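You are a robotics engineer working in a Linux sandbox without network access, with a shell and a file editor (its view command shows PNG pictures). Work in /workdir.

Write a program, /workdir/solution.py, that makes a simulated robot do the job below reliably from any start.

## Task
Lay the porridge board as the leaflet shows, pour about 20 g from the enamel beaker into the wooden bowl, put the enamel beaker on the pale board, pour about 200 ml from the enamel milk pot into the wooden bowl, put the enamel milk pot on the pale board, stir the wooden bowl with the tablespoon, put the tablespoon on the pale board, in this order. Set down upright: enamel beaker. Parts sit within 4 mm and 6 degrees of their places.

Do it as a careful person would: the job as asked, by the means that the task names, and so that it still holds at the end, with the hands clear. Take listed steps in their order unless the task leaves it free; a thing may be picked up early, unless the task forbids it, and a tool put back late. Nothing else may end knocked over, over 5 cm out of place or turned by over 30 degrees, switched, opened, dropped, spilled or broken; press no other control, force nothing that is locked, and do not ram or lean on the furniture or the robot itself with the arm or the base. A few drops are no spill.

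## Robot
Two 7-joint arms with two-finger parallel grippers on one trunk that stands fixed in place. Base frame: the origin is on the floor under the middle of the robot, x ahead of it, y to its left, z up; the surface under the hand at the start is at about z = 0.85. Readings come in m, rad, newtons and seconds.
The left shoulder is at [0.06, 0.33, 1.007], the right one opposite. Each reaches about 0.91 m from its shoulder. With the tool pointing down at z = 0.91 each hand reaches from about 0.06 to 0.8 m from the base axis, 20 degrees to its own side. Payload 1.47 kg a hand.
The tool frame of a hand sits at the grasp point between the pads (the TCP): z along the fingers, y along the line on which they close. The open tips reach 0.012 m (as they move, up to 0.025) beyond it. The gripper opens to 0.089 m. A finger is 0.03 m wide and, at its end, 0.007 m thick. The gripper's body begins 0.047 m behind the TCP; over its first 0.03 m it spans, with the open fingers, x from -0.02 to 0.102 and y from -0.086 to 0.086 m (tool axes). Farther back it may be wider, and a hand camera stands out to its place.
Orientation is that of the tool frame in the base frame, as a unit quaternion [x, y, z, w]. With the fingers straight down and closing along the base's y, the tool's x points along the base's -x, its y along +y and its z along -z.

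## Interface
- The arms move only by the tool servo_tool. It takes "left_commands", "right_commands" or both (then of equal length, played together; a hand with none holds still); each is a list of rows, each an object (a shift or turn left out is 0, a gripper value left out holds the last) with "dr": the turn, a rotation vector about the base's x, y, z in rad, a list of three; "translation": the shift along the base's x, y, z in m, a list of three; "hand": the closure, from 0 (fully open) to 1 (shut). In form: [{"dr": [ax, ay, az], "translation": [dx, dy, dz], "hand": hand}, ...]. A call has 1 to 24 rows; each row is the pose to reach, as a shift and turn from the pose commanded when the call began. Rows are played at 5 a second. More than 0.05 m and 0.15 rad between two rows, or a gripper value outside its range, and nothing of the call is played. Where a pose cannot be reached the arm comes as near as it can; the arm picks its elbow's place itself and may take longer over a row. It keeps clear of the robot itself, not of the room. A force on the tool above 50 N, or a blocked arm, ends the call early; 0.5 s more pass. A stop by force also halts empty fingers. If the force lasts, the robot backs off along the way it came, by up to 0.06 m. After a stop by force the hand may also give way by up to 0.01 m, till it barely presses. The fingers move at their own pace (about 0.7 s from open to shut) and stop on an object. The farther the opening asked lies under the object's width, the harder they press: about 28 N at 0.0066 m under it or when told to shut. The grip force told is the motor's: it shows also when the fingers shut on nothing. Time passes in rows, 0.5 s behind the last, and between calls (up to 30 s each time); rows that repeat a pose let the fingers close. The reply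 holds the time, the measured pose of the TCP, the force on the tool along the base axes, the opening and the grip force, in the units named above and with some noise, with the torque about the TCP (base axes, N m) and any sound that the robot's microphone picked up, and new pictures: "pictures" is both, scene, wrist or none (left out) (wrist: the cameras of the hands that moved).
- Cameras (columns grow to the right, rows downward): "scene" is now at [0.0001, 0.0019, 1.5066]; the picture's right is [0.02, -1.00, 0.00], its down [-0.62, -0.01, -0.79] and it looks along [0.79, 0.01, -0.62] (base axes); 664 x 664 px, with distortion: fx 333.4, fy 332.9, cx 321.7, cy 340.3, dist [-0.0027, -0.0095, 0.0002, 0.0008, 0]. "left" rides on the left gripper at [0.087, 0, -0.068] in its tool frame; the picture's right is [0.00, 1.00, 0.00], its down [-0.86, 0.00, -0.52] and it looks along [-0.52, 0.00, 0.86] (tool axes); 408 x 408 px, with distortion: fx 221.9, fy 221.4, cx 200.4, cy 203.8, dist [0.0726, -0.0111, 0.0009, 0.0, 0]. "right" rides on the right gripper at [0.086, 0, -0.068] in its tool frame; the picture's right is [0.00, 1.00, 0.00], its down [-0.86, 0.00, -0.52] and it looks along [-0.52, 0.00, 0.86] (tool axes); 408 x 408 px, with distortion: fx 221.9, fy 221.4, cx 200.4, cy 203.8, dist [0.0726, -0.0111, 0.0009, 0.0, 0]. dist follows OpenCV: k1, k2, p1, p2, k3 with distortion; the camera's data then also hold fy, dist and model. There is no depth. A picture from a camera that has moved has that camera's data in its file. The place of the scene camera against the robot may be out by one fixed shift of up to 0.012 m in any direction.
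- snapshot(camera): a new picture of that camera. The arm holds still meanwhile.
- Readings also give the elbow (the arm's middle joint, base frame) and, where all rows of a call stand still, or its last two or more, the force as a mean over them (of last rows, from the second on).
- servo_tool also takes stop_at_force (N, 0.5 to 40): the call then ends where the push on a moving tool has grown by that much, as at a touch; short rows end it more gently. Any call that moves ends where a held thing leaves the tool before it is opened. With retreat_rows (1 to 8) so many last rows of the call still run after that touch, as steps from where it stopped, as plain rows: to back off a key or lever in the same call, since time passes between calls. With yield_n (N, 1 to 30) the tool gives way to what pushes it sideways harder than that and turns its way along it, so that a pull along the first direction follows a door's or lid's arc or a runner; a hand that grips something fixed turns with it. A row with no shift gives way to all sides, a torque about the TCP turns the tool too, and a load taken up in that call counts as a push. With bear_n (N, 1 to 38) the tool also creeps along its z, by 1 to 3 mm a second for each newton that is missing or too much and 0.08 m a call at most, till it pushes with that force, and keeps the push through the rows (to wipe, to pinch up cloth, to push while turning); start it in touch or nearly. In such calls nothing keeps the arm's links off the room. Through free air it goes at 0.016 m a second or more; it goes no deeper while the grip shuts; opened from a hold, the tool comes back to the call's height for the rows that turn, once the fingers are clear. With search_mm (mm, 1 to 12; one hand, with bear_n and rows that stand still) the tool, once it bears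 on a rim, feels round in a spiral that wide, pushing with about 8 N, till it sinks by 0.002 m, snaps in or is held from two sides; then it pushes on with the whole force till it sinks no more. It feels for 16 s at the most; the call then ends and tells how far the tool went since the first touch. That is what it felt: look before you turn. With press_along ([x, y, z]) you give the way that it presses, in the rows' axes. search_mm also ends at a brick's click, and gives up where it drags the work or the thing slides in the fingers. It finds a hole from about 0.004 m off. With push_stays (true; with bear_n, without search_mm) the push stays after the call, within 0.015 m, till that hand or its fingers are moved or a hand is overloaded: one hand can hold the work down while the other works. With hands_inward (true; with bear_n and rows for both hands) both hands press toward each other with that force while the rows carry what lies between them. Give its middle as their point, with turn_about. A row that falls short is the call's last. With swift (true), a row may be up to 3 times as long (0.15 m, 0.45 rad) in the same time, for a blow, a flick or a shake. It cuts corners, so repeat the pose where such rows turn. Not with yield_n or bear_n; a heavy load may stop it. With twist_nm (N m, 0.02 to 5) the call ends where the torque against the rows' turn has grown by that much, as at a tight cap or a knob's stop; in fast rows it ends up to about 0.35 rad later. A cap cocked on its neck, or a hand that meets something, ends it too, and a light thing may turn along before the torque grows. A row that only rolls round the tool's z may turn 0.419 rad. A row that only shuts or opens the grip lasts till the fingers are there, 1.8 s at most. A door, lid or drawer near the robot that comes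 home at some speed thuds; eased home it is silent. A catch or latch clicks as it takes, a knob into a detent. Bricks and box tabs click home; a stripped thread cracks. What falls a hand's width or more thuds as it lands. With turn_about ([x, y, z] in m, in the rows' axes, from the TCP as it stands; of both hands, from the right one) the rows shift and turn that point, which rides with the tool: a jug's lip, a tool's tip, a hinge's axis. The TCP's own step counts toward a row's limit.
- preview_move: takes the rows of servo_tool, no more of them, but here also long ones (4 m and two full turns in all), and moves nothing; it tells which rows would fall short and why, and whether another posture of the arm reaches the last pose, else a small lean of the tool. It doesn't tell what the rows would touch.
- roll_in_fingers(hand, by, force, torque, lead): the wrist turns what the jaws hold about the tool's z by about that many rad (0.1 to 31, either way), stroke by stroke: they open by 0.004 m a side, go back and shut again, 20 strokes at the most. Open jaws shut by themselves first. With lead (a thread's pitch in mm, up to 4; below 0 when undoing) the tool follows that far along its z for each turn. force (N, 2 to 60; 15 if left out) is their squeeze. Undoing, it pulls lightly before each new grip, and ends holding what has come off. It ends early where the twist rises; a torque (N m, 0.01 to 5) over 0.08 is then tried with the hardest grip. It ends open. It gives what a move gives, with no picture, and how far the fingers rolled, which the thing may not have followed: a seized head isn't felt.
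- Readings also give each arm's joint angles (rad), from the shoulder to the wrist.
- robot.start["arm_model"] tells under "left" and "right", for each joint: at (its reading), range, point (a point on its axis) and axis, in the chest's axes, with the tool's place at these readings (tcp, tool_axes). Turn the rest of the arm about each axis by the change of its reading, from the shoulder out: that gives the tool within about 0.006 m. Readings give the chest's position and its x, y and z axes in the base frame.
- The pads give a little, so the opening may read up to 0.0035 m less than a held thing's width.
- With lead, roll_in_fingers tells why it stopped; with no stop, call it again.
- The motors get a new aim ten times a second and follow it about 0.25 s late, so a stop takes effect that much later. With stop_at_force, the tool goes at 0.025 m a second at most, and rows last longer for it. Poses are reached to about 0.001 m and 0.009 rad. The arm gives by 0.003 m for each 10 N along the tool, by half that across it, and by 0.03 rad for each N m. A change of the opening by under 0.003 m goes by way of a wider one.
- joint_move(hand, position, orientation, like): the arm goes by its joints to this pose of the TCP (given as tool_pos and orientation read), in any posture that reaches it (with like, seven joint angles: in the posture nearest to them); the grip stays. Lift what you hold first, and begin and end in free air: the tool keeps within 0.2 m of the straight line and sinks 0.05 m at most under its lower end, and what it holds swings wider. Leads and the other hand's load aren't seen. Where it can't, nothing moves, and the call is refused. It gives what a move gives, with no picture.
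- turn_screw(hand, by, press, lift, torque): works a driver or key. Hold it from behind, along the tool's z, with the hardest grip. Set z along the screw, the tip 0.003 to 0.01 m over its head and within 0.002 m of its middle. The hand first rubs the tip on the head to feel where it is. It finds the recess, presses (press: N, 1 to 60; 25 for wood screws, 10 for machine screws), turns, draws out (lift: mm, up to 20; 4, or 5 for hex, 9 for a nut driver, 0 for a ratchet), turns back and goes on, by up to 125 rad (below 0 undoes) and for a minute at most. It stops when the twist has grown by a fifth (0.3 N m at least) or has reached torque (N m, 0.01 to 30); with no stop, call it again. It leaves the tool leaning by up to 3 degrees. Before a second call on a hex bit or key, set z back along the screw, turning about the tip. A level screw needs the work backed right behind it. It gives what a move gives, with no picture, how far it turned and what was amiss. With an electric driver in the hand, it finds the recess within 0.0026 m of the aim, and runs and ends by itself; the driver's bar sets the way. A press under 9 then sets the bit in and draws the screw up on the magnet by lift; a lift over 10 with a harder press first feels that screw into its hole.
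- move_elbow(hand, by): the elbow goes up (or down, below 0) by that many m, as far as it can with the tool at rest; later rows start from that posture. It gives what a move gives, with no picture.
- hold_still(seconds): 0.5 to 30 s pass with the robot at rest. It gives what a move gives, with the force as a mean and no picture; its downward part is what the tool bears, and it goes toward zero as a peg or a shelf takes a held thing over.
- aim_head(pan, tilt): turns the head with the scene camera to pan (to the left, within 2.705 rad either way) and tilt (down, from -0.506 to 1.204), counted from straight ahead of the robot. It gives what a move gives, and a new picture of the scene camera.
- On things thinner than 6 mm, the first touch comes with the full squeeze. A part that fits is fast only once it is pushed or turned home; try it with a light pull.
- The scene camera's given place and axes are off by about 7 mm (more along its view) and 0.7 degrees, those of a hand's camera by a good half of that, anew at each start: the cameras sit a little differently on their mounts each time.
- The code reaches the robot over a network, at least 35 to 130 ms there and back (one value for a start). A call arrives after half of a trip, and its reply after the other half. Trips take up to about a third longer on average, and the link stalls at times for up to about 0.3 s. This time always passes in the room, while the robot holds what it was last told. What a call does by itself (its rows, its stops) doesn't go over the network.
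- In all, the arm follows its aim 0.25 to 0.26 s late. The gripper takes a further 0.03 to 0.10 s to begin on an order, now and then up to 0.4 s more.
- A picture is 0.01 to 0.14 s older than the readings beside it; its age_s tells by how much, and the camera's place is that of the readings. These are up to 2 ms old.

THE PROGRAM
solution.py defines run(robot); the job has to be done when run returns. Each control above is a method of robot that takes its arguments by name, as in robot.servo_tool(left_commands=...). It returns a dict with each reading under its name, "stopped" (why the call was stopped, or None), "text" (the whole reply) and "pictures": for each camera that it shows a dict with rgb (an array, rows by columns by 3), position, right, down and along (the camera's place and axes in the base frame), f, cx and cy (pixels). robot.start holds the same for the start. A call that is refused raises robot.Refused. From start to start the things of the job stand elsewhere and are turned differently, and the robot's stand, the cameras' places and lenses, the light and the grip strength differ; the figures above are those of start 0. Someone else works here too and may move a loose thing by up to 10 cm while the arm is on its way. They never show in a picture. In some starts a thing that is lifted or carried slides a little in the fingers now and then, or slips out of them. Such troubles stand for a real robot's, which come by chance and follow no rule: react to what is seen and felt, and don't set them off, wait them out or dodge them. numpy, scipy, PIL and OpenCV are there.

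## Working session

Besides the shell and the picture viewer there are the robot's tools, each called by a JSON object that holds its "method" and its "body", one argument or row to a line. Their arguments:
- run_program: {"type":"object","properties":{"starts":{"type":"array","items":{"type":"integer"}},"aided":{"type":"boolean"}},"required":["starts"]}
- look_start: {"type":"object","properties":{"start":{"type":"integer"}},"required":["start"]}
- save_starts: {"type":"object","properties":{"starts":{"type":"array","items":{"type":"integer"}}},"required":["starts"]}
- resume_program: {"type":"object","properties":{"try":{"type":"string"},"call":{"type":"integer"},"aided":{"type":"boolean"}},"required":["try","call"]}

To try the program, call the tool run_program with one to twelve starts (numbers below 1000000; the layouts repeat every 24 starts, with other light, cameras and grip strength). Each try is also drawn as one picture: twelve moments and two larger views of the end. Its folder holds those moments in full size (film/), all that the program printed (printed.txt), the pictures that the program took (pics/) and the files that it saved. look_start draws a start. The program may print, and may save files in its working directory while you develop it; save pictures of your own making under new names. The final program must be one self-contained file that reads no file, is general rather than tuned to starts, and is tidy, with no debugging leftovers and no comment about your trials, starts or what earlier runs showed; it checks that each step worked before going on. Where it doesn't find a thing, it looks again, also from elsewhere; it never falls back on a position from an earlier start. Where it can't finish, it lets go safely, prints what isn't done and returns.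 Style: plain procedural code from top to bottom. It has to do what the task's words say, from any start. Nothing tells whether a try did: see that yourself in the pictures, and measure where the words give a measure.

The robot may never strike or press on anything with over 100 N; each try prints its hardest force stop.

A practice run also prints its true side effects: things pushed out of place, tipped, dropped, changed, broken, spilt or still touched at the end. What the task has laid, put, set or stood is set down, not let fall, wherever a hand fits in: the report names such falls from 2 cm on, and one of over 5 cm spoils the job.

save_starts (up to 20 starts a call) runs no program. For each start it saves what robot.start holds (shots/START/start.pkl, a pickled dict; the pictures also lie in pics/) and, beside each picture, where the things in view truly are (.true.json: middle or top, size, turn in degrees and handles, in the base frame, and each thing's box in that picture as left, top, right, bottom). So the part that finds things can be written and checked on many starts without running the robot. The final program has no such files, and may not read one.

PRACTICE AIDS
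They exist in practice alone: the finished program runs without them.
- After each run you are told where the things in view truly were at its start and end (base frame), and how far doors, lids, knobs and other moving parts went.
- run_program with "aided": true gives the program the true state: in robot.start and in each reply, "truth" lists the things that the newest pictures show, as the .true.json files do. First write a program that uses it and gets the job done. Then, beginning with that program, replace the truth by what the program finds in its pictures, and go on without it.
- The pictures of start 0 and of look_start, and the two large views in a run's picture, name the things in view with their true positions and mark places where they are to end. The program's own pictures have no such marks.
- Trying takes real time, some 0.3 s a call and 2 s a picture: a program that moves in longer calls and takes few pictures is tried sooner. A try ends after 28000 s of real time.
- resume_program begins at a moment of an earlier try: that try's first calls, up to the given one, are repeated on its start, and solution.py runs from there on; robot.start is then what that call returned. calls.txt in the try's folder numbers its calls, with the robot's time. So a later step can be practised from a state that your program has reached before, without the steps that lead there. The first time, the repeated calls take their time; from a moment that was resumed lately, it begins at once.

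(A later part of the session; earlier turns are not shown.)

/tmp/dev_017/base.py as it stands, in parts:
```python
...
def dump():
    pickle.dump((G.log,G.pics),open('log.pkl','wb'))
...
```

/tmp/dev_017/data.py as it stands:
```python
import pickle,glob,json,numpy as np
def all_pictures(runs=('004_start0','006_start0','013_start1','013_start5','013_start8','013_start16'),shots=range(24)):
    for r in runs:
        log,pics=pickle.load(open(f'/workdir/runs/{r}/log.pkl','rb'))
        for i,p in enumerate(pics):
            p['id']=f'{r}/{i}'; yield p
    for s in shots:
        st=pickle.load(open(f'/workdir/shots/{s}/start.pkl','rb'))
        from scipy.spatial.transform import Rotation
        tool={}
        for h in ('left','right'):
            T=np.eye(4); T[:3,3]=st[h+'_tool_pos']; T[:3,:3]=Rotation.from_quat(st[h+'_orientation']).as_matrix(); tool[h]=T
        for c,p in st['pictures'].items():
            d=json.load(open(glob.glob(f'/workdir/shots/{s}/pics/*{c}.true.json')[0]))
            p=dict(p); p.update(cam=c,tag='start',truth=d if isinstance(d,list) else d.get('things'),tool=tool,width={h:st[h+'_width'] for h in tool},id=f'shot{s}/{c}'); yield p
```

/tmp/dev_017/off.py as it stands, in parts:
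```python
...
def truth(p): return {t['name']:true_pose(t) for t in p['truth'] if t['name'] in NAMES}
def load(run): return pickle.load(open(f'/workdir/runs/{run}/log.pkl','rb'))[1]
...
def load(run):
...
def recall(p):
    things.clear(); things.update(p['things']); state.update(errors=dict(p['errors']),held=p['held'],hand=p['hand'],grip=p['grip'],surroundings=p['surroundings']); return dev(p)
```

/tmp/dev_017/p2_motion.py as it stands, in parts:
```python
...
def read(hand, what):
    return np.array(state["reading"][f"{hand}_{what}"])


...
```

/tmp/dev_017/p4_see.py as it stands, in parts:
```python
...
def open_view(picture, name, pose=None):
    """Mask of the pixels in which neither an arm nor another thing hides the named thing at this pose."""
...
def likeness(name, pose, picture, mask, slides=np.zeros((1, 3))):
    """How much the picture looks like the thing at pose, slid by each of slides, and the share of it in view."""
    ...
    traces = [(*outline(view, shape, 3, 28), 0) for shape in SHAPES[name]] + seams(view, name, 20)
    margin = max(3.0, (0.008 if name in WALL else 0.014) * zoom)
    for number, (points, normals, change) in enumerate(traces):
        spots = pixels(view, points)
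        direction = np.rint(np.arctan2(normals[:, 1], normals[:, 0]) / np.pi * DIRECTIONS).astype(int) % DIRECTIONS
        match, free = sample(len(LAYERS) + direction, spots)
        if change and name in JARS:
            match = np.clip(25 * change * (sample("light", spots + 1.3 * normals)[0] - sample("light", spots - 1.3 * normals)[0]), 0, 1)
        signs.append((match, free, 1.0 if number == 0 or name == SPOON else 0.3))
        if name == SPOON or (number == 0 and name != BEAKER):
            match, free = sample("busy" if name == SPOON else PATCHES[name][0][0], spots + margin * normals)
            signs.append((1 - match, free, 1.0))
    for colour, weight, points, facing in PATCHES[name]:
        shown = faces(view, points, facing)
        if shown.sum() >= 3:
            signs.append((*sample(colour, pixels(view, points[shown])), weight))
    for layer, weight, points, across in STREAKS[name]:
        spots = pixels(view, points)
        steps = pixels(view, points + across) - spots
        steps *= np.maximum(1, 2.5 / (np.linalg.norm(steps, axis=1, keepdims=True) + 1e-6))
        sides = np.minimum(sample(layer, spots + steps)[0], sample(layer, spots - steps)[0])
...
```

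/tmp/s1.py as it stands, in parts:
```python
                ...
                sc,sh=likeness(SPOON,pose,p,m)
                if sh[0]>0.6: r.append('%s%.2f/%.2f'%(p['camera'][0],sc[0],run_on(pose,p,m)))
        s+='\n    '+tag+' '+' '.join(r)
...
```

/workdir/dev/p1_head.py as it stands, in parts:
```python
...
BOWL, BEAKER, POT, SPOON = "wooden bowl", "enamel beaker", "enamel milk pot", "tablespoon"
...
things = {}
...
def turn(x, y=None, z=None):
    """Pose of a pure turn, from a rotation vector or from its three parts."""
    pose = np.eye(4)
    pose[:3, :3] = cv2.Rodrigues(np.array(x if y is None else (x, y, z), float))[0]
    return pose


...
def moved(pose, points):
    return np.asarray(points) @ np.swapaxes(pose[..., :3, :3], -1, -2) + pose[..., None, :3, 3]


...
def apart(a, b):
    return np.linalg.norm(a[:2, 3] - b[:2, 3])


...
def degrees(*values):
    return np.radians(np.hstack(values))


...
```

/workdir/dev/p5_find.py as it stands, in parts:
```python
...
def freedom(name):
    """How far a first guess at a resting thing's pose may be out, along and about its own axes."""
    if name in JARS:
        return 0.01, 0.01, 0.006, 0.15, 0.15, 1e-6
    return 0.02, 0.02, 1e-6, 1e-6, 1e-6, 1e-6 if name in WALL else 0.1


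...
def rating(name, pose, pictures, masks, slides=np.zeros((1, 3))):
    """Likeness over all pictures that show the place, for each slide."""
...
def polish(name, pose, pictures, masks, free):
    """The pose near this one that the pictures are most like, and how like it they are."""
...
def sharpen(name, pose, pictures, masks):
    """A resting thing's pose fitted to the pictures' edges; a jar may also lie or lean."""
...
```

```bash
cd /workdir && cp -r dev /tmp/dev_019 && python - <<'E'
import re
p='dev/p4_see.py'; s=open(p).read()
old="""        signs.append((match, free, 1.0 if number == 0 or name == SPOON else 0.3))
"""
new="""        signs.append((match, free, 1.0 if number == 0 or name == SPOON else 0.3))
        if number == 0 and name == SPOON:
            ends = (points[:, 0] > 0.087, points[:, 0] < 0.043)
            signs += [(match[:, end], free[:, end], 0.8) for end in ends if end.any()]
"""
assert old in s; open(p,'w').write(s.replace(old,new))
E
sed -i "s|r.append('%s%.2f/%.2f'%(p\['camera'\]\[0\],sc\[0\],run_on(pose,p,m)))|r.append('%s%.2f'%(p['camera'][0],sc[0])+('(%.1f,%.1f)'%(SIGNS[1][0].mean(),SIGNS[2][0].mean())))|" /tmp/s1.py; python /tmp/s1.py 019_start63 018_start44 017_start14 019_start40 017_start7 017_start13 019_start57 019_start55 019_start51 019_start29 017_start4 017_start8
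```

```text
019_start63
    T s0.77(0.9,0.9) r0.71(0.9,0.7) r0.88(1.0,0.9)
    f0.74,-0.00 s0.76(0.7,0.5) l0.50(0.2,0.3) r0.38(0.1,0.0)
    f0.74,-0.03 s0.75(0.7,0.4) l0.45(0.2,0.2) r0.37(0.1,0.0)
    f0.75,-0.07 s0.72(0.6,0.5) l0.48(0.2,0.3) r0.44(0.1,0.2)
018_start44
    T s0.77(0.9,0.9) r0.89(0.9,0.9) r0.75(0.8,0.9)
    f0.73,-0.11 s0.75(0.5,0.6) l0.56(0.3,0.1) l0.46(0.0,0.2) r0.60(0.4,0.3) r0.45(0.1,0.3) r0.45(0.3,0.3)
    f0.73,-0.12 s0.70(0.5,0.4) l0.57(0.3,0.2) l0.42(0.1,0.3) r0.58(0.3,0.2) r0.47(0.1,0.3)
    f0.73,-0.02 s0.65(0.2,0.5) l0.64(0.0,0.5) l0.54(0.0,0.3) r0.49(0.0,0.5) r0.63(0.0,0.4) r0.57(0.0,0.3)
017_start14
    T s0.78(0.9,0.8) r0.66(0.8,0.8) r0.83(0.8,0.9) r0.63(0.0,0.7)
    f0.73,-0.07 s0.78(0.6,0.5) l0.56(0.3,0.1) l0.43(0.3,0.1) r0.55(0.4,0.1) r0.50(0.2,0.3)
    f0.73,-0.08 s0.75(0.6,0.5) l0.59(0.2,0.3) l0.50(0.1,0.4) r0.60(0.2,0.3) r0.42(0.0,0.2)
    f0.73,-0.01 s0.75(0.7,0.5) l0.38(0.0,0.1) l0.48(0.1,0.2) l0.45(0.2,0.1) r0.53(0.1,0.3) r0.42(0.1,0.1)
019_start40
    T s0.57(0.7,0.5) r0.90(1.0,0.8) r0.85(1.0,1.0)
    f0.73,-0.08 s0.67(0.4,0.6) l0.52(0.3,0.3) l0.47(0.2,0.3) r0.56(0.3,0.3) r0.47(0.1,0.3)
    f0.67,-0.29 s0.59(0.4,0.5) r0.44(0.3,0.3) r0.42(0.3,0.3)
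017_start7
    T s0.80(0.7,0.9) r0.79(0.8,0.8) r0.91(0.8,0.9)
    f0.82,-0.53 s0.72(0.5,0.7) r0.40(0.2,0.2)
    f0.82,-0.48 s0.77(0.6,0.7) r0.46(0.2,0.2)
017_start13
    T s0.73(0.9,0.5) r0.87(0.9,0.8) r0.79(1.0,0.7)
    f0.82,-0.54 s0.70(0.6,0.5)
    f0.82,-0.52 s0.70(0.7,0.5) r0.32(0.1,0.1)
019_start57
    T s0.80(1.0,0.8) r0.47(0.8,0.6) r0.89(1.0,0.9) r0.66(0.2,0.5)
    f0.62,0.41 s0.53(0.3,0.1) l0.62(0.3,0.4)
019_start55
    T s0.69(0.6,0.7) r0.73(0.9,0.7) r0.86(0.8,1.0)
    f0.49,0.54 s0.67(0.5,0.5)
    f0.49,0.53 s0.67(0.9,0.4) l0.47(0.3,0.1)
019_start51
    T s0.86(1.0,0.9) r0.42(0.8,0.8) r0.89(1.0,0.8) r0.82(0.4,0.9)
    f0.46,0.02 s0.55(0.5,0.1) l0.38(0.1,0.1) l0.45(0.1,0.3) l0.47(0.0,0.3) r0.58(0.1,1.0) r0.49(0.1,0.6) r0.53(0.1,0.3)
019_start29
    T s0.68(0.9,0.5) r0.85(0.8,0.8) r0.77(1.0,0.7)
    f0.81,-0.42 s0.70(0.7,0.9) r0.42(0.3,0.2)
017_start4
    T s0.72(1.0,0.8) r0.60(0.9,0.5) r0.81(0.9,0.8)
    f0.73,0.03 s0.64(0.3,0.8) l0.62(0.2,0.4) l0.58(0.2,0.3) r0.59(0.1,0.4) r0.56(0.2,0.4)
    f0.73,0.05 s0.59(0.3,0.4) l0.57(0.3,0.3) l0.46(0.2,0.1) r0.42(0.0,0.3) r0.56(0.3,0.3) r0.52(0.5,0.3)
017_start8
    T s0.73(1.0,0.9) r0.84(0.8,0.7) r0.74(0.8,0.5)
    f0.73,-0.01 s0.63(0.1,0.6) l0.57(0.1,0.5) l0.48(0.0,0.4) r0.48(0.0,0.6) r0.59(0.1,0.6) r0.46(0.0,0.3)
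```

```bash
cd /workdir && cat > /tmp/s2.py <<'E'
import re,glob,collections,numpy as np
D=collections.defaultdict(list)
for f in sorted(glob.glob('/workdir/runs/01[789]*/printed.txt')):
    if '019_start63' in f: continue
    L=[l for l in open(f)]; begun=False; cur=None
    groups=collections.OrderedDict()
    for l in L:
        if 'STEP' in l: begun=True
        if not begun: continue
        m=re.match(r'\[(\d+) .*picture \d+ (\w+) \d+ (\w+)',l)
        if m: cur=(m.group(1),m.group(2),m.group(3))
        m=re.match(r'\[\d+ \d+\|\d+\]\s+rated (.*?) ([\d.]+) \[([^]]*)\] (-?\d+) (\d+)',l)
        if m and cur[2]=='look': groups.setdefault((cur[0],m.group(1)),[]).append((float(m.group(2)),int(m.group(5))))
    for (c,n),v in groups.items():
        b=max(v); D[n+(' lying' if b[1]>40 else '')].append((b[0],f.split('/')[3]+'@'+c))
for n,v in D.items():
    v.sort(); a=np.array([x[0] for x in v]); print(n,len(a),np.percentile(a,[2,10,25,50,90]).round(2),[f'{x[0]} {x[1]}' for x in v[:9]])
E
python /tmp/s2.py
```

```text
wooden bowl 292 [0.42 0.92 0.96 0.97 0.98] ['0.3 018_start44@376', '0.38 018_start44@378', '0.39 018_start44@374', '0.4 018_start44@372', '0.41 018_start44@364', '0.41 018_start44@366', '0.42 018_start44@360', '0.44 018_start44@358', '0.44 018_start44@362']
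raspberry jar 153 [0.77 0.85 0.92 0.96 0.98] ['0.72 019_start46@70', '0.75 019_start55@85', '0.75 019_start55@89', '0.77 019_start46@74', '0.78 018_start46@70', '0.8 018_start46@74', '0.83 019_start46@100', '0.84 017_start14@74', '0.84 018_start34@74']
hazelnut jar 178 [0.77 0.83 0.91 0.95 0.98] ['0.64 018_start25@119', '0.64 019_start25@112', '0.72 018_start25@111', '0.76 018_start41@107', '0.77 018_start43@109', '0.77 019_start34@111', '0.78 018_start45@121', '0.78 019_start57@145', '0.79 017_start4@108']
enamel beaker 179 [0.38 0.4  0.42 0.98 0.99] ['0.36 017_start3@380', '0.37 017_start9@335', '0.37 018_start41@449', '0.38 017_start11@295', '0.38 017_start6@428', '0.38 017_start9@323', '0.39 017_start11@293', '0.39 017_start3@362', '0.39 017_start3@366']
enamel milk pot 81 [0.68 0.77 0.82 0.85 0.91] ['0.67 019_start40@419', '0.68 018_start34@596', '0.68 018_start43@387', '0.68 019_start34@452', '0.71 018_start24@523', '0.72 018_start43@397', '0.74 019_start44@400', '0.75 019_start29@497', '0.77 019_start44@352']
tablespoon 154 [0.7  0.82 0.86 0.88 0.91] ['0.68 019_start40@431', '0.69 019_start40@437', '0.69 019_start40@441', '0.7 019_start40@427', '0.75 018_start46@611', '0.79 019_start25@530', '0.8 017_start2@507', '0.81 017_start8@587', '0.81 019_start55@535']
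hazelnut jar lying 4 [0.73 0.74 0.75 0.78 0.79] ['0.73 017_start8@122', '0.76 017_start8@118', '0.79 017_start8@108', '0.79 017_start8@112']
raspberry jar lying 18 [0.9  0.91 0.91 0.92 0.93] ['0.9 018_start29@79', '0.91 018_start29@124', '0.91 018_start29@128', '0.91 018_start29@74', '0.91 018_start29@97', '0.92 018_start29@101', '0.92 018_start29@137', '0.92 018_start29@70', '0.92 018_start29@83']
```

```bash
cd /workdir && cat > /tmp/s3.py <<'E'
import sys,os,re
exec(open('/workdir/dev/off.py').read())
debug=lambda *a:None
for run in sys.argv[1:]:
    P=load(run); txt=open(f'/workdir/runs/{run}/printed.txt').read()
    calls=sorted({int(c) for c in re.findall(r'\[(\d+) \d+\|\d+\]\s+rated tablespoon',txt.split('STEP',1)[1])})
    s=run+' '
    for p in P:
        if p['call'] in calls and p['cam']!='scene':
            T=truth(p)
            if SPOON not in T: continue
            q=recall(p); m=[open_view(q,SPOON)]
            a=sharpen(SPOON,T[SPOON],[q],m); ra=rating(SPOON,a,[q],m)[0]
            b=sharpen(SPOON,T[SPOON]@turn(0,0,np.pi),[q],m); rb=rating(SPOON,b,[q],m)[0]
            s+=' %d:%.2f/%.2f'%(p['call'],ra,rb)+('(e%.0f)'%(1000*apart(a,T[SPOON])) if apart(a,T[SPOON])>0.004 else '')
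    print(s,flush=True); del P
E
(python /tmp/s3.py 019_start40 019_start50 019_start25 019_start34 019_start46 019_start55 > /tmp/o1 &  python /tmp/s3.py 019_start29 019_start41 019_start44 019_start51 019_start57 018_start46 > /tmp/o2; wait; sleep 5; cat /tmp/o1 /tmp/o2)
```

```text
019_start40  427:0.89/0.59 431:0.83/0.56 437:0.88/0.61 441:0.84/0.57(e6) 465:0.88/0.61 469:0.89/0.64 473:0.88/0.62 477:0.89/0.62 519:0.80/0.63(e8)
019_start50  407:0.89/0.67 411:0.86/0.67 423:0.87/0.60 427:0.87/0.65 433:0.89/0.63 437:0.87/0.64 460:0.85/0.57 464:0.87/0.58 504:0.79/0.60(e12)
019_start25  447:0.87/0.61 451:0.89/0.61 479:0.81/0.58 483:0.84/0.64 488:0.78/0.64 492:0.86/0.59 530:0.77/0.58(e6)
019_start34  460:0.87/0.65 464:0.90/0.67 490:0.88/0.66 494:0.87/0.66 499:0.87/0.66 503:0.88/0.65 540:0.80/0.60(e5)
019_start46  456:0.88/0.58 460:0.90/0.59 486:0.85/0.64 490:0.87/0.66 528:0.79/0.51(e6)
019_start55  467:0.89/0.61 471:0.85/0.63 494:0.88/0.64 498:0.88/0.64 535:0.73/0.61(e7)
019_start29  503:0.89/0.62 507:0.87/0.63 534:0.93/0.61 538:0.93/0.59 543:0.94/0.59 547:0.92/0.59 557:0.91/0.66 561:0.91/0.62 573:0.92/0.65 577:0.91/0.62 583:0.92/0.57 587:0.93/0.57 597:0.88/0.65 601:0.90/0.66 644:0.91/0.67 648:0.91/0.63 668:0.81/0.58
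019_start41  355:0.92/0.63 359:0.91/0.69 376:0.89/0.62 380:0.88/0.66 386:0.89/0.64 390:0.87/0.65 431:0.87/0.66 435:0.85/0.65 455:0.88/0.57
019_start44  408:0.90/0.63 412:0.88/0.60 424:0.88/0.60 428:0.88/0.60 434:0.88/0.61 438:0.89/0.62 448:0.84/0.61 452:0.88/0.65 490:0.84/0.54
019_start51  443:0.90/0.62 447:0.89/0.59 471:0.90/0.65 475:0.88/0.61 513:0.77/0.55
019_start57  579:0.89/0.58 583:0.88/0.60 609:0.88/0.65 613:0.90/0.66 650:0.86/0.61(e5)
018_start46  513:0.89/0.59 517:0.87/0.63 542:0.86/0.65 546:0.88/0.64 587:0.88/0.62 591:0.87/0.61 611:0.78/0.57(e6)
```

```bash
cd /workdir && awk -F'[][ ]' '$2>=401 && $2<=458' runs/019_start50/printed.txt | grep -v "picture\|chose" | cut -c1-190; echo; awk -F'[][ ]' '$2>=516 && $2<=572' runs/019_start29/printed.txt | grep -v "picture\|chose\|rated" | cut -c1-190
```

```text
[401 2411|4834]    rated enamel milk pot 0.79 [0.7236 0.0855 0.9103] -117 0
[401 2411|4834]    wall enamel milk pot 8 0.2
[401 2411|4834] in place? enamel milk pot True [-0.0999 -0.0034  0.011 ] | err mm [ 0.6 -0.4  0. ] yaw -117/-119 tilt 0.0/0 | err mm [ 0.3 -0.6  0. ] yaw -92/-92 tilt 0.0/0
[401 2411|4834] STEP stir the wooden bowl
[404 2415|4845]    there? pale board scene 0.72 0.56
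[404 2415|4845]    there? enamel milk pot scene 0.74 0.95
[404 2415|4845]    there? enamel beaker scene 0.47 0.99
[405 2415|4849]    there? pale board scene 0.72 0.56
[405 2415|4849]    there? enamel milk pot scene 0.75 0.95
[405 2415|4849]    there? enamel beaker scene 0.53 0.99
[407 2428|4876]    rated tablespoon 0.89 [ 0.5065 -0.4142  0.858 ] 16 0
[411 2433|4885]    rated tablespoon 0.88 [ 0.5068 -0.4143  0.858 ] 16 0
[411 2433|4885] located tablespoon | err mm [-0.2 -0.3  0.5] yaw 16/17 tilt 0.0/0
[413 2436|4891]    still there? tablespoon 0.69 0.71 | err mm [-0.2 -0.3  0.5] yaw 16/17 tilt 0.0/0
[417 2441|4898] grasped tablespoon 0.0117 [-0.0003  0.0003  0.0057] | err mm [-0.2 -0.3  0.5] yaw 16/17 tilt 0.0/0
[419 2443|4901]    stopped: servo_tool stopped in row 1 (right hand): the held thing left the tool; the commanded pose is now the measured one
[419 2443|4901] move ended right stopped in row 1 (right hand): the held thing left the tool; the commanded pose is now the measured one 0.00689171611832139 [-0.557 -0.073  0.314  2.368  0.0
[419 2443|4901] recover the tablespoon could not be carried all the way
[423 2448|4908]    rated tablespoon 0.87 [ 0.5074 -0.4137  0.858 ] 16 0
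[427 2453|4917]    rated tablespoon 0.88 [ 0.5073 -0.4138  0.858 ] 16 0
[427 2453|4917] located tablespoon | err mm [-0.7  0.2  0.5] yaw 16/16 tilt 0.0/0
[430 2456|4924]    there? pale board scene 0.72 0.56
[430 2456|4924]    there? enamel milk pot scene 0.75 0.95
[431 2456|4928]    there? pale board scene 0.72 0.56
[431 2456|4928]    there? enamel milk pot scene 0.75 0.95
[431 2456|4928]    there? enamel beaker scene 0.54 0.99
[433 2470|4954]    rated tablespoon 0.89 [ 0.5072 -0.4137  0.858 ] 16 0
[437 2476|4962]    rated tablespoon 0.88 [ 0.5072 -0.4137  0.858 ] 16 0
[437 2476|4962] located tablespoon | err mm [-0.8  0.3  0.5] yaw 16/16 tilt 0.0/0
[439 2479|4967]    still there? tablespoon 0.69 0.71 | err mm [-0.8  0.3  0.5] yaw 16/16 tilt 0.0/0
[443 2484|4973] grasped tablespoon 0.0074 [ 0.0007 -0.0003 -0.0007] | err mm [-0.8  0.3  0.5] yaw 16/16 tilt 0.0/0
[446 2485|4977] hold tablespoon best -1.5 0.0000 0.74 still 0.74
[446 2485|4977]    width 0.0074 | err mm [50.3 14.7 -0.7] yaw 16/16 tilt 0.2/0
[447 2485|4981]    there? pale board scene 0.72 0.56
[449 2491|4990] hold tablespoon best 6.0 0.0000 0.28 still 0.22
[449 2491|4990]    width 0.0074 | err mm [ 45.1 -26.2  -1.3] yaw -30/-30 tilt 0.3/1
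[450 2491|4993]    there? enamel milk pot scene 0.74 0.93
[450 2491|4993]    there? enamel beaker scene 0.42 0.51
[453 2496|5000]    stopped: servo_tool stopped in row 8 (right hand): the force on the tool changed by as much as was asked; the commanded pose now lies on the row's line, as far along as th
[453 2496|5000] move ended right stopped in row 8 (right hand): the force on the tool changed by as much as was asked; the commanded pose now lies on the row's line, as far along as the tool
[453 2496|5000] lowered tablespoon -0.0005 [0.0016 0.0006] True
[458 2504|5011]    there? pale board scene 0.72 0.56
[458 2504|5011]    there? enamel milk pot scene 0.74 0.95
[458 2504|5011]    there? tablespoon scene 0.49 1.00

[516 3174|6187] hold tablespoon best 0.0 0.0000 0.73 still 0.73
[516 3174|6187]    width 0.0162 | err mm [-1.4 -2.  -1.1] yaw 168/166 tilt 0.3/1
[520 3182|6205] hold tablespoon best 4.5 0.0063 0.45 still 0.37
[520 3182|6205]    width 0.0158 | err mm [ 3.3 -0.6 -4.9] yaw -60/-62 tilt 4.4/5
[521 3182|6211]    preview right hand would fall short: row 14, 15, 16 (row 14: the arm would meet the other arm; short by 0.006 m and 0.0 rad; another posture of the arm reaches the last po
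[523 3185|6215] hold tablespoon best 0.0 0.0013 0.49 still 0.49
[523 3185|6215]    width 0.0158 | err mm [ 3.3 -0.3 -4.2] yaw -60/-63 tilt 0.2/1
[527 3191|6226]    stopped: servo_tool stopped in row 10 (right hand): the force on the tool changed by as much as was asked; the commanded pose now lies on the row's line, as far along as t
[527 3191|6226] move ended right stopped in row 10 (right hand): the force on the tool changed by as much as was asked; the commanded pose now lies on the row's line, as far along as the too
[527 3191|6226] lowered tablespoon -0.0060 [ 0.0009 -0.0001] True
[538 3229|6292] located tablespoon | err mm [-2.   0.6  0.5] yaw -61/-63 tilt 0.0/0
[547 3245|6318] located tablespoon | err mm [-0.9  1.1  0.5] yaw -62/-63 tilt 0.0/0
[549 3249|6325]    still there? tablespoon 0.86 0.86 | err mm [-0.9  1.1  0.5] yaw -62/-63 tilt 0.0/0
[561 3264|6344] located tablespoon | err mm [-2.  -0.7  0.5] yaw -54/-56 tilt 0.0/0
[563 3270|6353]    still there? tablespoon 0.74 0.79 | err mm [-2.  -0.7  0.5] yaw -54/-56 tilt 0.0/0
[567 3275|6358] grasped tablespoon 0.0124 [ 0.0004 -0.0016  0.0051] | err mm [-2.  -0.7  0.5] yaw -54/-56 tilt 0.0/0
[569 3277|6361]    stopped: servo_tool stopped in row 2 (left hand): the held thing left the tool; the commanded pose is now the measured one
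[569 3277|6361] move ended left stopped in row 2 (left hand): the held thing left the tool; the commanded pose is now the measured one 0.004882939825196053 [-0.131 -1.004  0.705  2.885  0.62
[569 3277|6361] recover the tablespoon could not be carried all the way
```

```bash
cd /workdir && cat > /tmp/s4.py <<'E'
import sys,os,re
exec(open('/workdir/dev/off.py').read())
debug=lambda *a:None
out=[]
for run in sys.argv[1:]:
    P=pickle.load(open(f'/workdir/runs/{run}/log.pkl','rb'))[1]
    for i,p in enumerate(P):
        if 'note_looks' in p['tag'] and 'check_hold' not in P[i-1]['tag']:
            p['rgb']=cv2.imdecode(p['rgb'],1); q=recall(p); n=p['held']; T=truth(p); m=[open_view(q,n)]
            pose=things[n]; sc,sh=likeness(n,pose,q,m[0]); here=rating(n,pose,[q],m)[0]; b,best=polish(n,pose,[q],m,freedom(BOWL))
            t=[t for t in p['truth'] if t['name']==n]
            e=np.linalg.norm(moved(pose,[{POT:(0.02,0,0.05),SPOON:(0,0,0.0095)}.get(n,(0,0,t[0]['size'][2]/2))])[0]-t[0]['centre']) if t else -1
            out.append((n,here,best,sh[0],1000*e,1000*apart(b,pose),1000*p['width'][p['hand']],run+'@%d'%p['call']))
    del P
pickle.dump(out,open('/tmp/s4_%s.pkl'%sys.argv[1],'wb'))
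E
rm -f /tmp/s4_*.pkl; python /tmp/s4.py $(ls runs | grep ^018) & python /tmp/s4.py $(ls runs | grep ^019); wait; python - <<'E'
import pickle,glob,numpy as np
O=[o for f in glob.glob('/tmp/s4_*.pkl') for o in pickle.load(open(f,'rb'))]
for n in sorted({o[0] for o in O}):
    v=sorted([o for o in O if o[0]==n],key=lambda o:o[1]); a=np.array([o[1:7] for o in v])
    print(n,len(v),'here',np.percentile(a[:,0],[10,50,90]).round(2),'gain',np.percentile(a[:,1]-a[:,0],[50,90,100]).round(2),'share',np.percentile(a[:,2],[0,50]).round(2),'w',np.percentile(a[:,5],[0,10,50,100]).round(1))
    for o in v[:4]+[o for o in v[4:] if o[4]>4]: print('    %.2f %.2f sh%.2f e%.0f d%.0f w%.1f %s'%o[1:])
E
```

```text
enamel beaker 26 here [0.63 0.68 0.76] gain [0.03 0.12 0.15] share [0.51 0.7 ] w [51.4 52.1 52.6 53. ]
    0.57 0.71 sh0.74 e3 d4 w51.9 018_start43@161
    0.62 0.67 sh0.51 e1 d1 w52.8 019_start57@198
    0.62 0.70 sh0.69 e1 d2 w52.6 018_start41@219
    0.64 0.75 sh0.65 e2 d2 w52.8 019_start34@156
enamel milk pot 21 here [0.46 0.52 0.57] gain [0.04 0.07 0.1 ] share [0.31 0.35] w [7.3 7.5 9.6 9.9]
    0.43 0.48 sh0.32 e1 d3 w7.3 018_start45@357
    0.46 0.55 sh0.34 e1 d3 w9.5 018_start46@477
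    0.46 0.57 sh0.32 e3 d3 w9.6 019_start40@383
    0.48 0.54 sh0.33 e3 d1 w9.4 019_start41@313
hazelnut jar 28 here [0.5  0.7  0.79] gain [0.03 0.14 0.31] share [0.66 0.8 ] w [47.1 47.4 47.8 50.4]
    0.48 0.51 sh0.82 e6 d8 w47.6 019_start25@127
    0.48 0.62 sh0.82 e1 d3 w47.5 018_start40@130
    0.48 0.79 sh0.80 e1 d2 w47.7 019_start29@166
    0.51 0.54 sh0.82 e8 d10 w50.4 018_start25@125
raspberry jar 25 here [0.61 0.75 0.81] gain [0.03 0.1  0.17] share [0.67 0.79] w [47.  47.3 47.7 48.2]
    0.48 0.58 sh0.79 e2 d8 w48.2 019_start44@81
    0.49 0.65 sh0.75 e2 d5 w47.5 018_start29@146
    0.59 0.59 sh0.80 e1 d0 w48.1 018_start44@86
    0.64 0.66 sh0.71 e1 d2 w47.7 019_start29@97
tablespoon 45 here [0.44 0.55 0.59] gain [0.02 0.04 0.09] share [0.26 0.54] w [ 7.2 14.2 16.3 16.9]
    0.36 0.46 sh0.50 e1 d5 w16.1 018_start34@644
    0.37 0.39 sh0.26 e21 d6 w7.2 019_start40@449
    0.40 0.46 sh0.48 e1 d7 w16.1 018_start34@615
    0.41 0.46 sh0.49 e1 d8 w16.0 019_start34@471
    0.44 0.47 sh0.45 e52 d6 w7.4 019_start50@444
wooden bowl 37 here [0.47 0.52 0.56] gain [0.03 0.06 0.09] share [0.26 0.37] w [6.7 6.8 7.2 8.1]
    0.45 0.50 sh0.32 e1 d5 w8.1 018_start45@60
    0.45 0.51 sh0.29 e2 d4 w7.0 018_start47@354
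    0.46 0.53 sh0.37 e2 d3 w6.7 018_start44@46
    0.46 0.51 sh0.33 e1 d2 w7.2 019_start41@46
    0.47 0.51 sh0.26 e6 d2 w7.7 018_start46@404
```

```bash
cd /workdir && cat > /tmp/s5.py <<'E'
import pickle,sys,re,numpy as np
np.set_printoptions(precision=4,suppress=True,linewidth=200)
for run,a,b,h in (('019_start50',413,420,'right'),('019_start50',440,445,'right'),('019_start29',564,570,'left'),('019_start29',604,611,'left')):
    L=pickle.load(open(f'/workdir/runs/{run}/log.pkl','rb'))[0]
    for n,c,r in L:
        if a<=n<=b: print(n,c[:5],r['time'],np.array(r[h+'_tool_pos']),r[h+'_wrist_force'],r[h+'_width'],r[h+'_grip_force'],(r['stopped'] or '')[:40])
    print()
E
python /tmp/s5.py; grep -h "grasped tablespoon" runs/01[789]*/printed.txt | sed -E 's/\|.*//; s/.*spoon//' | sort | awk '{printf "%s;", $0}' | cut -c1-3000
```

```text
414 servo 2437.3 [ 0.4641 -0.4261  0.9117] [0.0, -1.3, 0.2] 0.0397 0.1 
415 servo 2438.1 [ 0.4639 -0.428   0.9117] [-0.3, 0.0, -0.6] 0.0397 0.1 
416 servo 2440.0 [ 0.4625 -0.4264  0.8769] [-0.3, 0.1, -0.2] 0.0397 0.1 
417 servo 2441.3 [ 0.4633 -0.4267  0.8826] [-2.1, 0.3, 8.2] 0.0117 27.6 
419 servo 2442.6 [ 0.4626 -0.428   0.8857] [-0.1, 0.2, 0.0] 0.0 22.8 stopped in row 1 (right hand): the held 
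420 servo 2444.0 [ 0.4625 -0.428   0.8858] [0.0, 0.3, -0.6] 0.04 0.1 

440 servo 2480.2 [ 0.4643 -0.4257  0.9113] [-0.2, -0.3, 0.3] 0.0396 0.1 
441 servo 2480.9 [ 0.4633 -0.4256  0.9124] [0.1, -0.5, 0.5] 0.0396 0.1 
442 servo 2482.9 [ 0.4639 -0.4261  0.876 ] [-0.8, 0.1, 0.0] 0.0396 0.1 
443 servo 2484.2 [ 0.4646 -0.4263  0.8762] [-0.1, 0.1, 0.8] 0.0074 28.3 
445 servo 2485.3 [ 0.4631 -0.426   0.8916] [-0.7, -0.3, -1.4] 0.0074 27.9 

564 servo 3270.9 [0.2552 0.2012 0.9121] [-0.9, 0.1, 0.5] 0.0404 0.0 
565 servo 3271.8 [0.2562 0.2013 0.9111] [0.0, -0.9, 1.2] 0.0404 0.0 
566 servo 3273.7 [0.2559 0.1999 0.878 ] [0.6, 0.6, -0.5] 0.0401 0.1 
567 servo 3275.0 [0.256  0.1991 0.882 ] [-2.5, 1.6, 9.4] 0.0124 28.3 
569 servo 3276.6 [0.2555 0.202  0.8877] [1.3, -0.1, 0.0] 0.0 21.1 stopped in row 2 (left hand): the held t
570 servo 3277.9 [0.2555 0.202  0.8877] [-0.5, 0.4, 0.3] 0.0397 0.1 

604 servo 3341.2 [0.2681 0.1717 0.9529] [-0.4, -0.1, -0.9] 0.0396 0.1 
606 servo 3342.5 [0.2634 0.1755 0.914 ] [0.0, 0.1, 0.3] 0.0396 0.0 
607 servo 3343.2 [0.2651 0.1757 0.9131] [-0.5, 0.6, 0.7] 0.0396 0.2 
608 servo 3345.2 [0.2546 0.1828 0.8802] [-0.6, 0.7, -0.1] 0.0396 0.1 
609 servo 3346.5 [0.2546 0.1829 0.8802] [-1.0, -0.3, 0.5] 0.0132 27.9 
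611 servo 3347.7 [0.2565 0.1825 0.8957] [0.1, -0.1, -0.2] 0.0132 28.0 

[367 2059;[396 2108;[415 1962;[417 2441;[418 2232;[441 2189;[443 2484;[448 2097;[448 2494;[453 2636;[458 2295;[459 2626;[460 2044;[461 2379;[465 2386;[468 3187;[470 3230;[472 2533;[475 2138;[477 2925;[481 2676;[483 2546;[487 2286;[488 2418;[493 2424;[496 3231;[498 2697;[504 2966;[509 3308;[512 2408;[513 3173;[515 2326;[520 2498;[525 2187;[528 2201;[534 2497;[541 2111;[543 2457;[552 2228;[555 2241;[567 3275;[569 2153;[591 2854;[597 2309;[609 3346;[614 3408;[615 2239;[619 2902;[643 3467;[654 3431;[670 3506;[716 3592;
```

```bash
cd /workdir && cat > /tmp/s6.py <<'E'
import pickle,sys,re,glob,numpy as np
out=[]
for f in sorted(glob.glob('/workdir/runs/01[789]*/log.pkl')):
    L,P=pickle.load(open(f,'rb'))
    for i,p in enumerate(P):
        if 'note_looks' in p['tag'] and p['held']=='tablespoon':
            T=p['tool'][p['hand']]; S=p['things']['tablespoon']; z=np.linalg.inv(S)[:3,:3]@T[:3,2]; x=np.linalg.inv(S)[:3,:3]@T[:3,0]
            lean=np.degrees(np.arctan2(z[0],-z[2])); tip=T@[0,0,0.0249,1]; low=min((T@[s*0.015,0,0.0249,1])[2] for s in (-1,1))
            out.append((round(lean),int(np.sign(x[0])),round(1000*p['width'][p['hand']],1),round(1000*(low-S[2,3]),1),p['hand'][0],f.split('/')[3][2:]+'@%d'%p['call']))
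for o in sorted(out): print(o[:5] if o[2]>15.4 else o,end=' ')
E
python /tmp/s6.py
```

```text
(-20, -1, 7.2, np.float64(6.8), 'r', '9_start40@449') (-20, -1, 13.2, np.float64(1.7), 'l', '9_start29@610') (-20, -1, 13.4, np.float64(1.4), 'r', '7_start13@513') (0, -1, 16.0, np.float64(1.9), 'r') (0, -1, 16.1, np.float64(2.1), 'r') (0, -1, 16.1, np.float64(2.1), 'r') (0, -1, 16.2, np.float64(0.8), 'r') (0, -1, 16.2, np.float64(1.0), 'r') (0, -1, 16.3, np.float64(1.2), 'r') (0, -1, 16.4, np.float64(2.3), 'r') (0, -1, 16.7, np.float64(1.7), 'l') (0, 1, 7.4, np.float64(1.2), 'r', '9_start50@444') (0, 1, 11.7, np.float64(7.7), 'r', '9_start50@418') (0, 1, 12.4, np.float64(7.1), 'l', '9_start29@568') (0, 1, 15.8, np.float64(1.6), 'l') (0, 1, 15.8, np.float64(1.8), 'r') (0, 1, 15.9, np.float64(2.3), 'l') (0, 1, 16.1, np.float64(2.2), 'r') (0, 1, 16.3, np.float64(1.7), 'r') (0, 1, 16.3, np.float64(2.5), 'l') (0, 1, 16.5, np.float64(0.6), 'r') (0, 1, 16.6, np.float64(1.5), 'l') (0, 1, 16.8, np.float64(1.0), 'r') (0, 1, 16.9, np.float64(2.2), 'r') (15, 1, 15.9, np.float64(2.4), 'r') (15, 1, 16.0, np.float64(2.3), 'r') (15, 1, 16.1, np.float64(1.3), 'l') (15, 1, 16.2, np.float64(2.0), 'l') (15, 1, 16.2, np.float64(2.8), 'l') (15, 1, 16.3, np.float64(1.6), 'l') (15, 1, 16.3, np.float64(1.8), 'l') (15, 1, 16.4, np.float64(1.7), 'l') (15, 1, 16.4, np.float64(2.2), 'l') (15, 1, 16.5, np.float64(1.7), 'l') (15, 1, 16.5, np.float64(1.9), 'r') (15, 1, 16.5, np.float64(2.0), 'l') (15, 1, 16.6, np.float64(2.3), 'r') (15, 1, 16.7, np.float64(1.8), 'l') (15, 1, 16.7, np.float64(2.4), 'l') (15, 1, 16.7, np.float64(2.4), 'l') (15, 1, 16.7, np.float64(2.5), 'l') (15, 1, 16.7, np.float64(2.6), 'l') (15, 1, 16.7, np.float64(2.7), 'l') (15, 1, 16.8, np.float64(2.2), 'l') (15, 1, 16.9, np.float64(0.6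), 'l') (15, 1, 17.0, np.float64(2.1), 'l') (30, 1, 16.4, np.float64(1.3), 'l') (30, 1, 16.5, np.float64(1.9), 'l') (30, 1, 16.6, np.float64(2.0), 'l') (42, 1, 15.9, np.float64(2.0), 'l') (42, 1, 15.9, np.float64(3.2), 'l') (42, 1, 16.0, np.float64(0.6), 'l') 
```

```bash
cd /workdir && awk -F'[][ ]' '$2>=612 && $2<=646' runs/019_start57/printed.txt | grep -v "chose\|there?" | cut -c1-150; awk -F'[][ ]' '$2>=479 && $2<=562' runs/019_start57/printed.txt | grep -v "chose\|there?\|picture\|rated" | cut -c1-150
```

```text
[613 2889|6320]    picture 212 left 613 look
[613 2889|6320]    rated tablespoon 0.89 [0.2996 0.2398 0.858 ] 0 0
[613 2889|6320] located tablespoon | err mm [-0.4 -0.2  0.5] yaw 0/0 tilt 0.0/0
[615 2896|6332]    picture 213 left 615 grasp
[619 2902|6338] grasped tablespoon 0.0163 [-0.0001 -0.      0.0005] | err mm [-0.4 -0.2  0.5] yaw 0/0 tilt 0.0/0
[620 2902|6339]    picture 214 left 620 note_looks
[622 2903|6343]    picture 215 left 622 check_hold
[622 2903|6343] hold tablespoon best 4.5 0.0000 0.30 still 0.26
[622 2903|6343]    width 0.0158 | err mm [4.4 2.5 5.1] yaw 0/-2 tilt 0.4/4
[623 2903|6347]    picture 216 scene 623 keep_track
[625 2910|6359]    picture 217 left 625 check_hold
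[625 2910|6360] hold tablespoon best 10.5 0.0025 0.19 still 0.16
[625 2910|6360]    width 0.0158 | err mm [ 2.   5.3 -1.5] yaw 45/40 tilt 61.9/66
[626 2910|6362]    picture 218 scene 626 keep_track
[628 2915|6388] dipped 0.0 | err mm [  3.2   8.1 -50.4] yaw 45/40 tilt 61.9/66
[630 2920|6452]    picture 219 left 630 check_hold
[630 2920|6452] hold tablespoon best 12.0 0.0013 0.28 still 0.27
[630 2920|6452]    width 0.0147 | err mm [ 6.   6.6 -4.8] yaw 45/42 tilt 62.0/66
[632 2926|6515]    picture 220 left 632 check_hold
[632 2926|6516] hold tablespoon best 9.0 0.0000 0.26 still 0.23
[632 2926|6516]    width 0.0147 | err mm [ 5.8  7.4 -4.7] yaw 45/42 tilt 61.9/66
[634 2932|6580]    picture 221 left 634 check_hold
[634 2932|6580] hold tablespoon best 7.5 0.0000 0.29 still 0.26
[634 2932|6580]    width 0.0147 | err mm [ 5.6  6.6 -5.3] yaw 45/43 tilt 62.1/66
[636 2938|6647]    picture 222 left 636 check_hold
[636 2938|6647] hold tablespoon best 9.0 0.0000 0.30 still 0.26
[636 2938|6647]    width 0.0147 | err mm [ 5.9  6.8 -5.9] yaw 45/43 tilt 62.0/66
[639 2945|6674]    picture 223 left 639 check_hold
[639 2945|6674] hold tablespoon best 16.5 0.0050 0.28 still 0.25
[639 2945|6674]    width 0.0147 | err mm [ 5.6  6.7 -4.9] yaw 45/43 tilt 61.8/66
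[639 2945|6674] STEP put the tablespoon on the pale board
[640 2945|6677]    picture 224 scene 640 keep_track
[642 2950|6685]    picture 225 left 642 check_hold
[642 2950|6686] hold tablespoon best 10.5 0.0000 0.29 still 0.20
[642 2950|6686]    width 0.0131 | err mm [ 3.  14.6  6.7] yaw 77/77 tilt 0.4/7
[643 2950|6688]    picture 226 scene 643 keep_track
[646 2956|6695]    stopped: servo_tool stopped in row 7 (left hand): the force on the tool changed by as much as was asked; the commanded pose now lie
[646 2956|6695] move ended left stopped in row 7 (left hand): the force on the tool changed by as much as was asked; the commanded pose now lies on th
[646 2956|6695] lowered tablespoon 0.0008 [-0.0017  0.0005] True
[479 2407|4908] in place? enamel beaker True [-0.0058 -0.0417  0.011 ] | err mm [ 0.5  1.2 -0.5] yaw 93/172 tilt 0.0/0 | err mm [ 0.3  0.6 -0. ] yaw -
[479 2407|4908] STEP pour 200 ml from the enamel milk pot
[485 2435|4964]    wall enamel milk pot 6 0.18
[489 2441|4975] located enamel milk pot | err mm [-0.7  0.3 -0. ] yaw -141/-140 tilt 0.0/0
[489 2441|4977] no way right enamel milk pot 376 185
[497 2459|4997] grasped enamel milk pot 0.0077 [ 0.      0.001  -0.0003] | err mm [-0.7  0.3 -0. ] yaw -141/-140 tilt 0.0/0
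[500 2460|5001] hold enamel milk pot best 1.5 0.0000 0.70 still 0.70
[500 2460|5001]    width 0.0071 | err mm [-1.1 -0.  -1.8] yaw -141/-142 tilt 7.0/6
[504 2467|5017] hold enamel milk pot best 0.0 0.0037 0.69 still 0.59
[504 2467|5017]    width 0.0071 | err mm [-1.4 -1.   1.4] yaw -150/-153 tilt 0.6/1
[508 2473|5030]    stopped: servo_tool stopped in row 7 (right hand): the force on the tool changed by as much as was asked; the commanded pose now li
[508 2473|5030] move ended right stopped in row 7 (right hand): the force on the tool changed by as much as was asked; the commanded pose now lies on 
[508 2473|5030] lowered enamel milk pot 0.0015 [0.0004 0.0008] True
[519 2489|5056] located enamel milk pot | err mm [0.1 1.  0. ] yaw -153/-154 tilt 0.0/0
[527 2505|5077] grasped enamel milk pot 0.0073 [ 0.0006 -0.0006  0.0015] | err mm [0.1 1.  0. ] yaw -153/-154 tilt 0.0/0
[530 2507|5082] hold enamel milk pot best 1.5 0.0000 0.71 still 0.71
[530 2507|5082]    width 0.0073 | err mm [-1.   0.1 -0.7] yaw -153/-153 tilt 7.0/6
[534 2512|5098] hold enamel milk pot best 0.0 0.0000 0.66 still 0.66
[534 2512|5098]    width 0.0073 | err mm [-1.   0.1 -0.6] yaw -165/-165 tilt 0.3/1
[545 2664|5529] milk at 83.6 full 487.6 lack 21.7
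[551 2722|5802] milk at 86.7 full 487.6 lack 12.5
[557 2780|6085] milk at 88.5 full 487.6 lack 0.8
[559 2782|6095] hold enamel milk pot best 0.0 0.0000 0.57 still 0.57
[559 2782|6095]    width 0.0073 | err mm [-1.3 -0.1 -0.3] yaw -165/-165 tilt 0.4/1
[559 2782|6095] STEP put the enamel milk pot on the pale board
[562 2788|6118] hold enamel milk pot best 0.0 0.0075 0.72 still 0.45
[562 2788|6118]    width 0.0073 | err mm [ 0.7 -1.9 -2.3] yaw -88/-89 tilt 0.3/2
```

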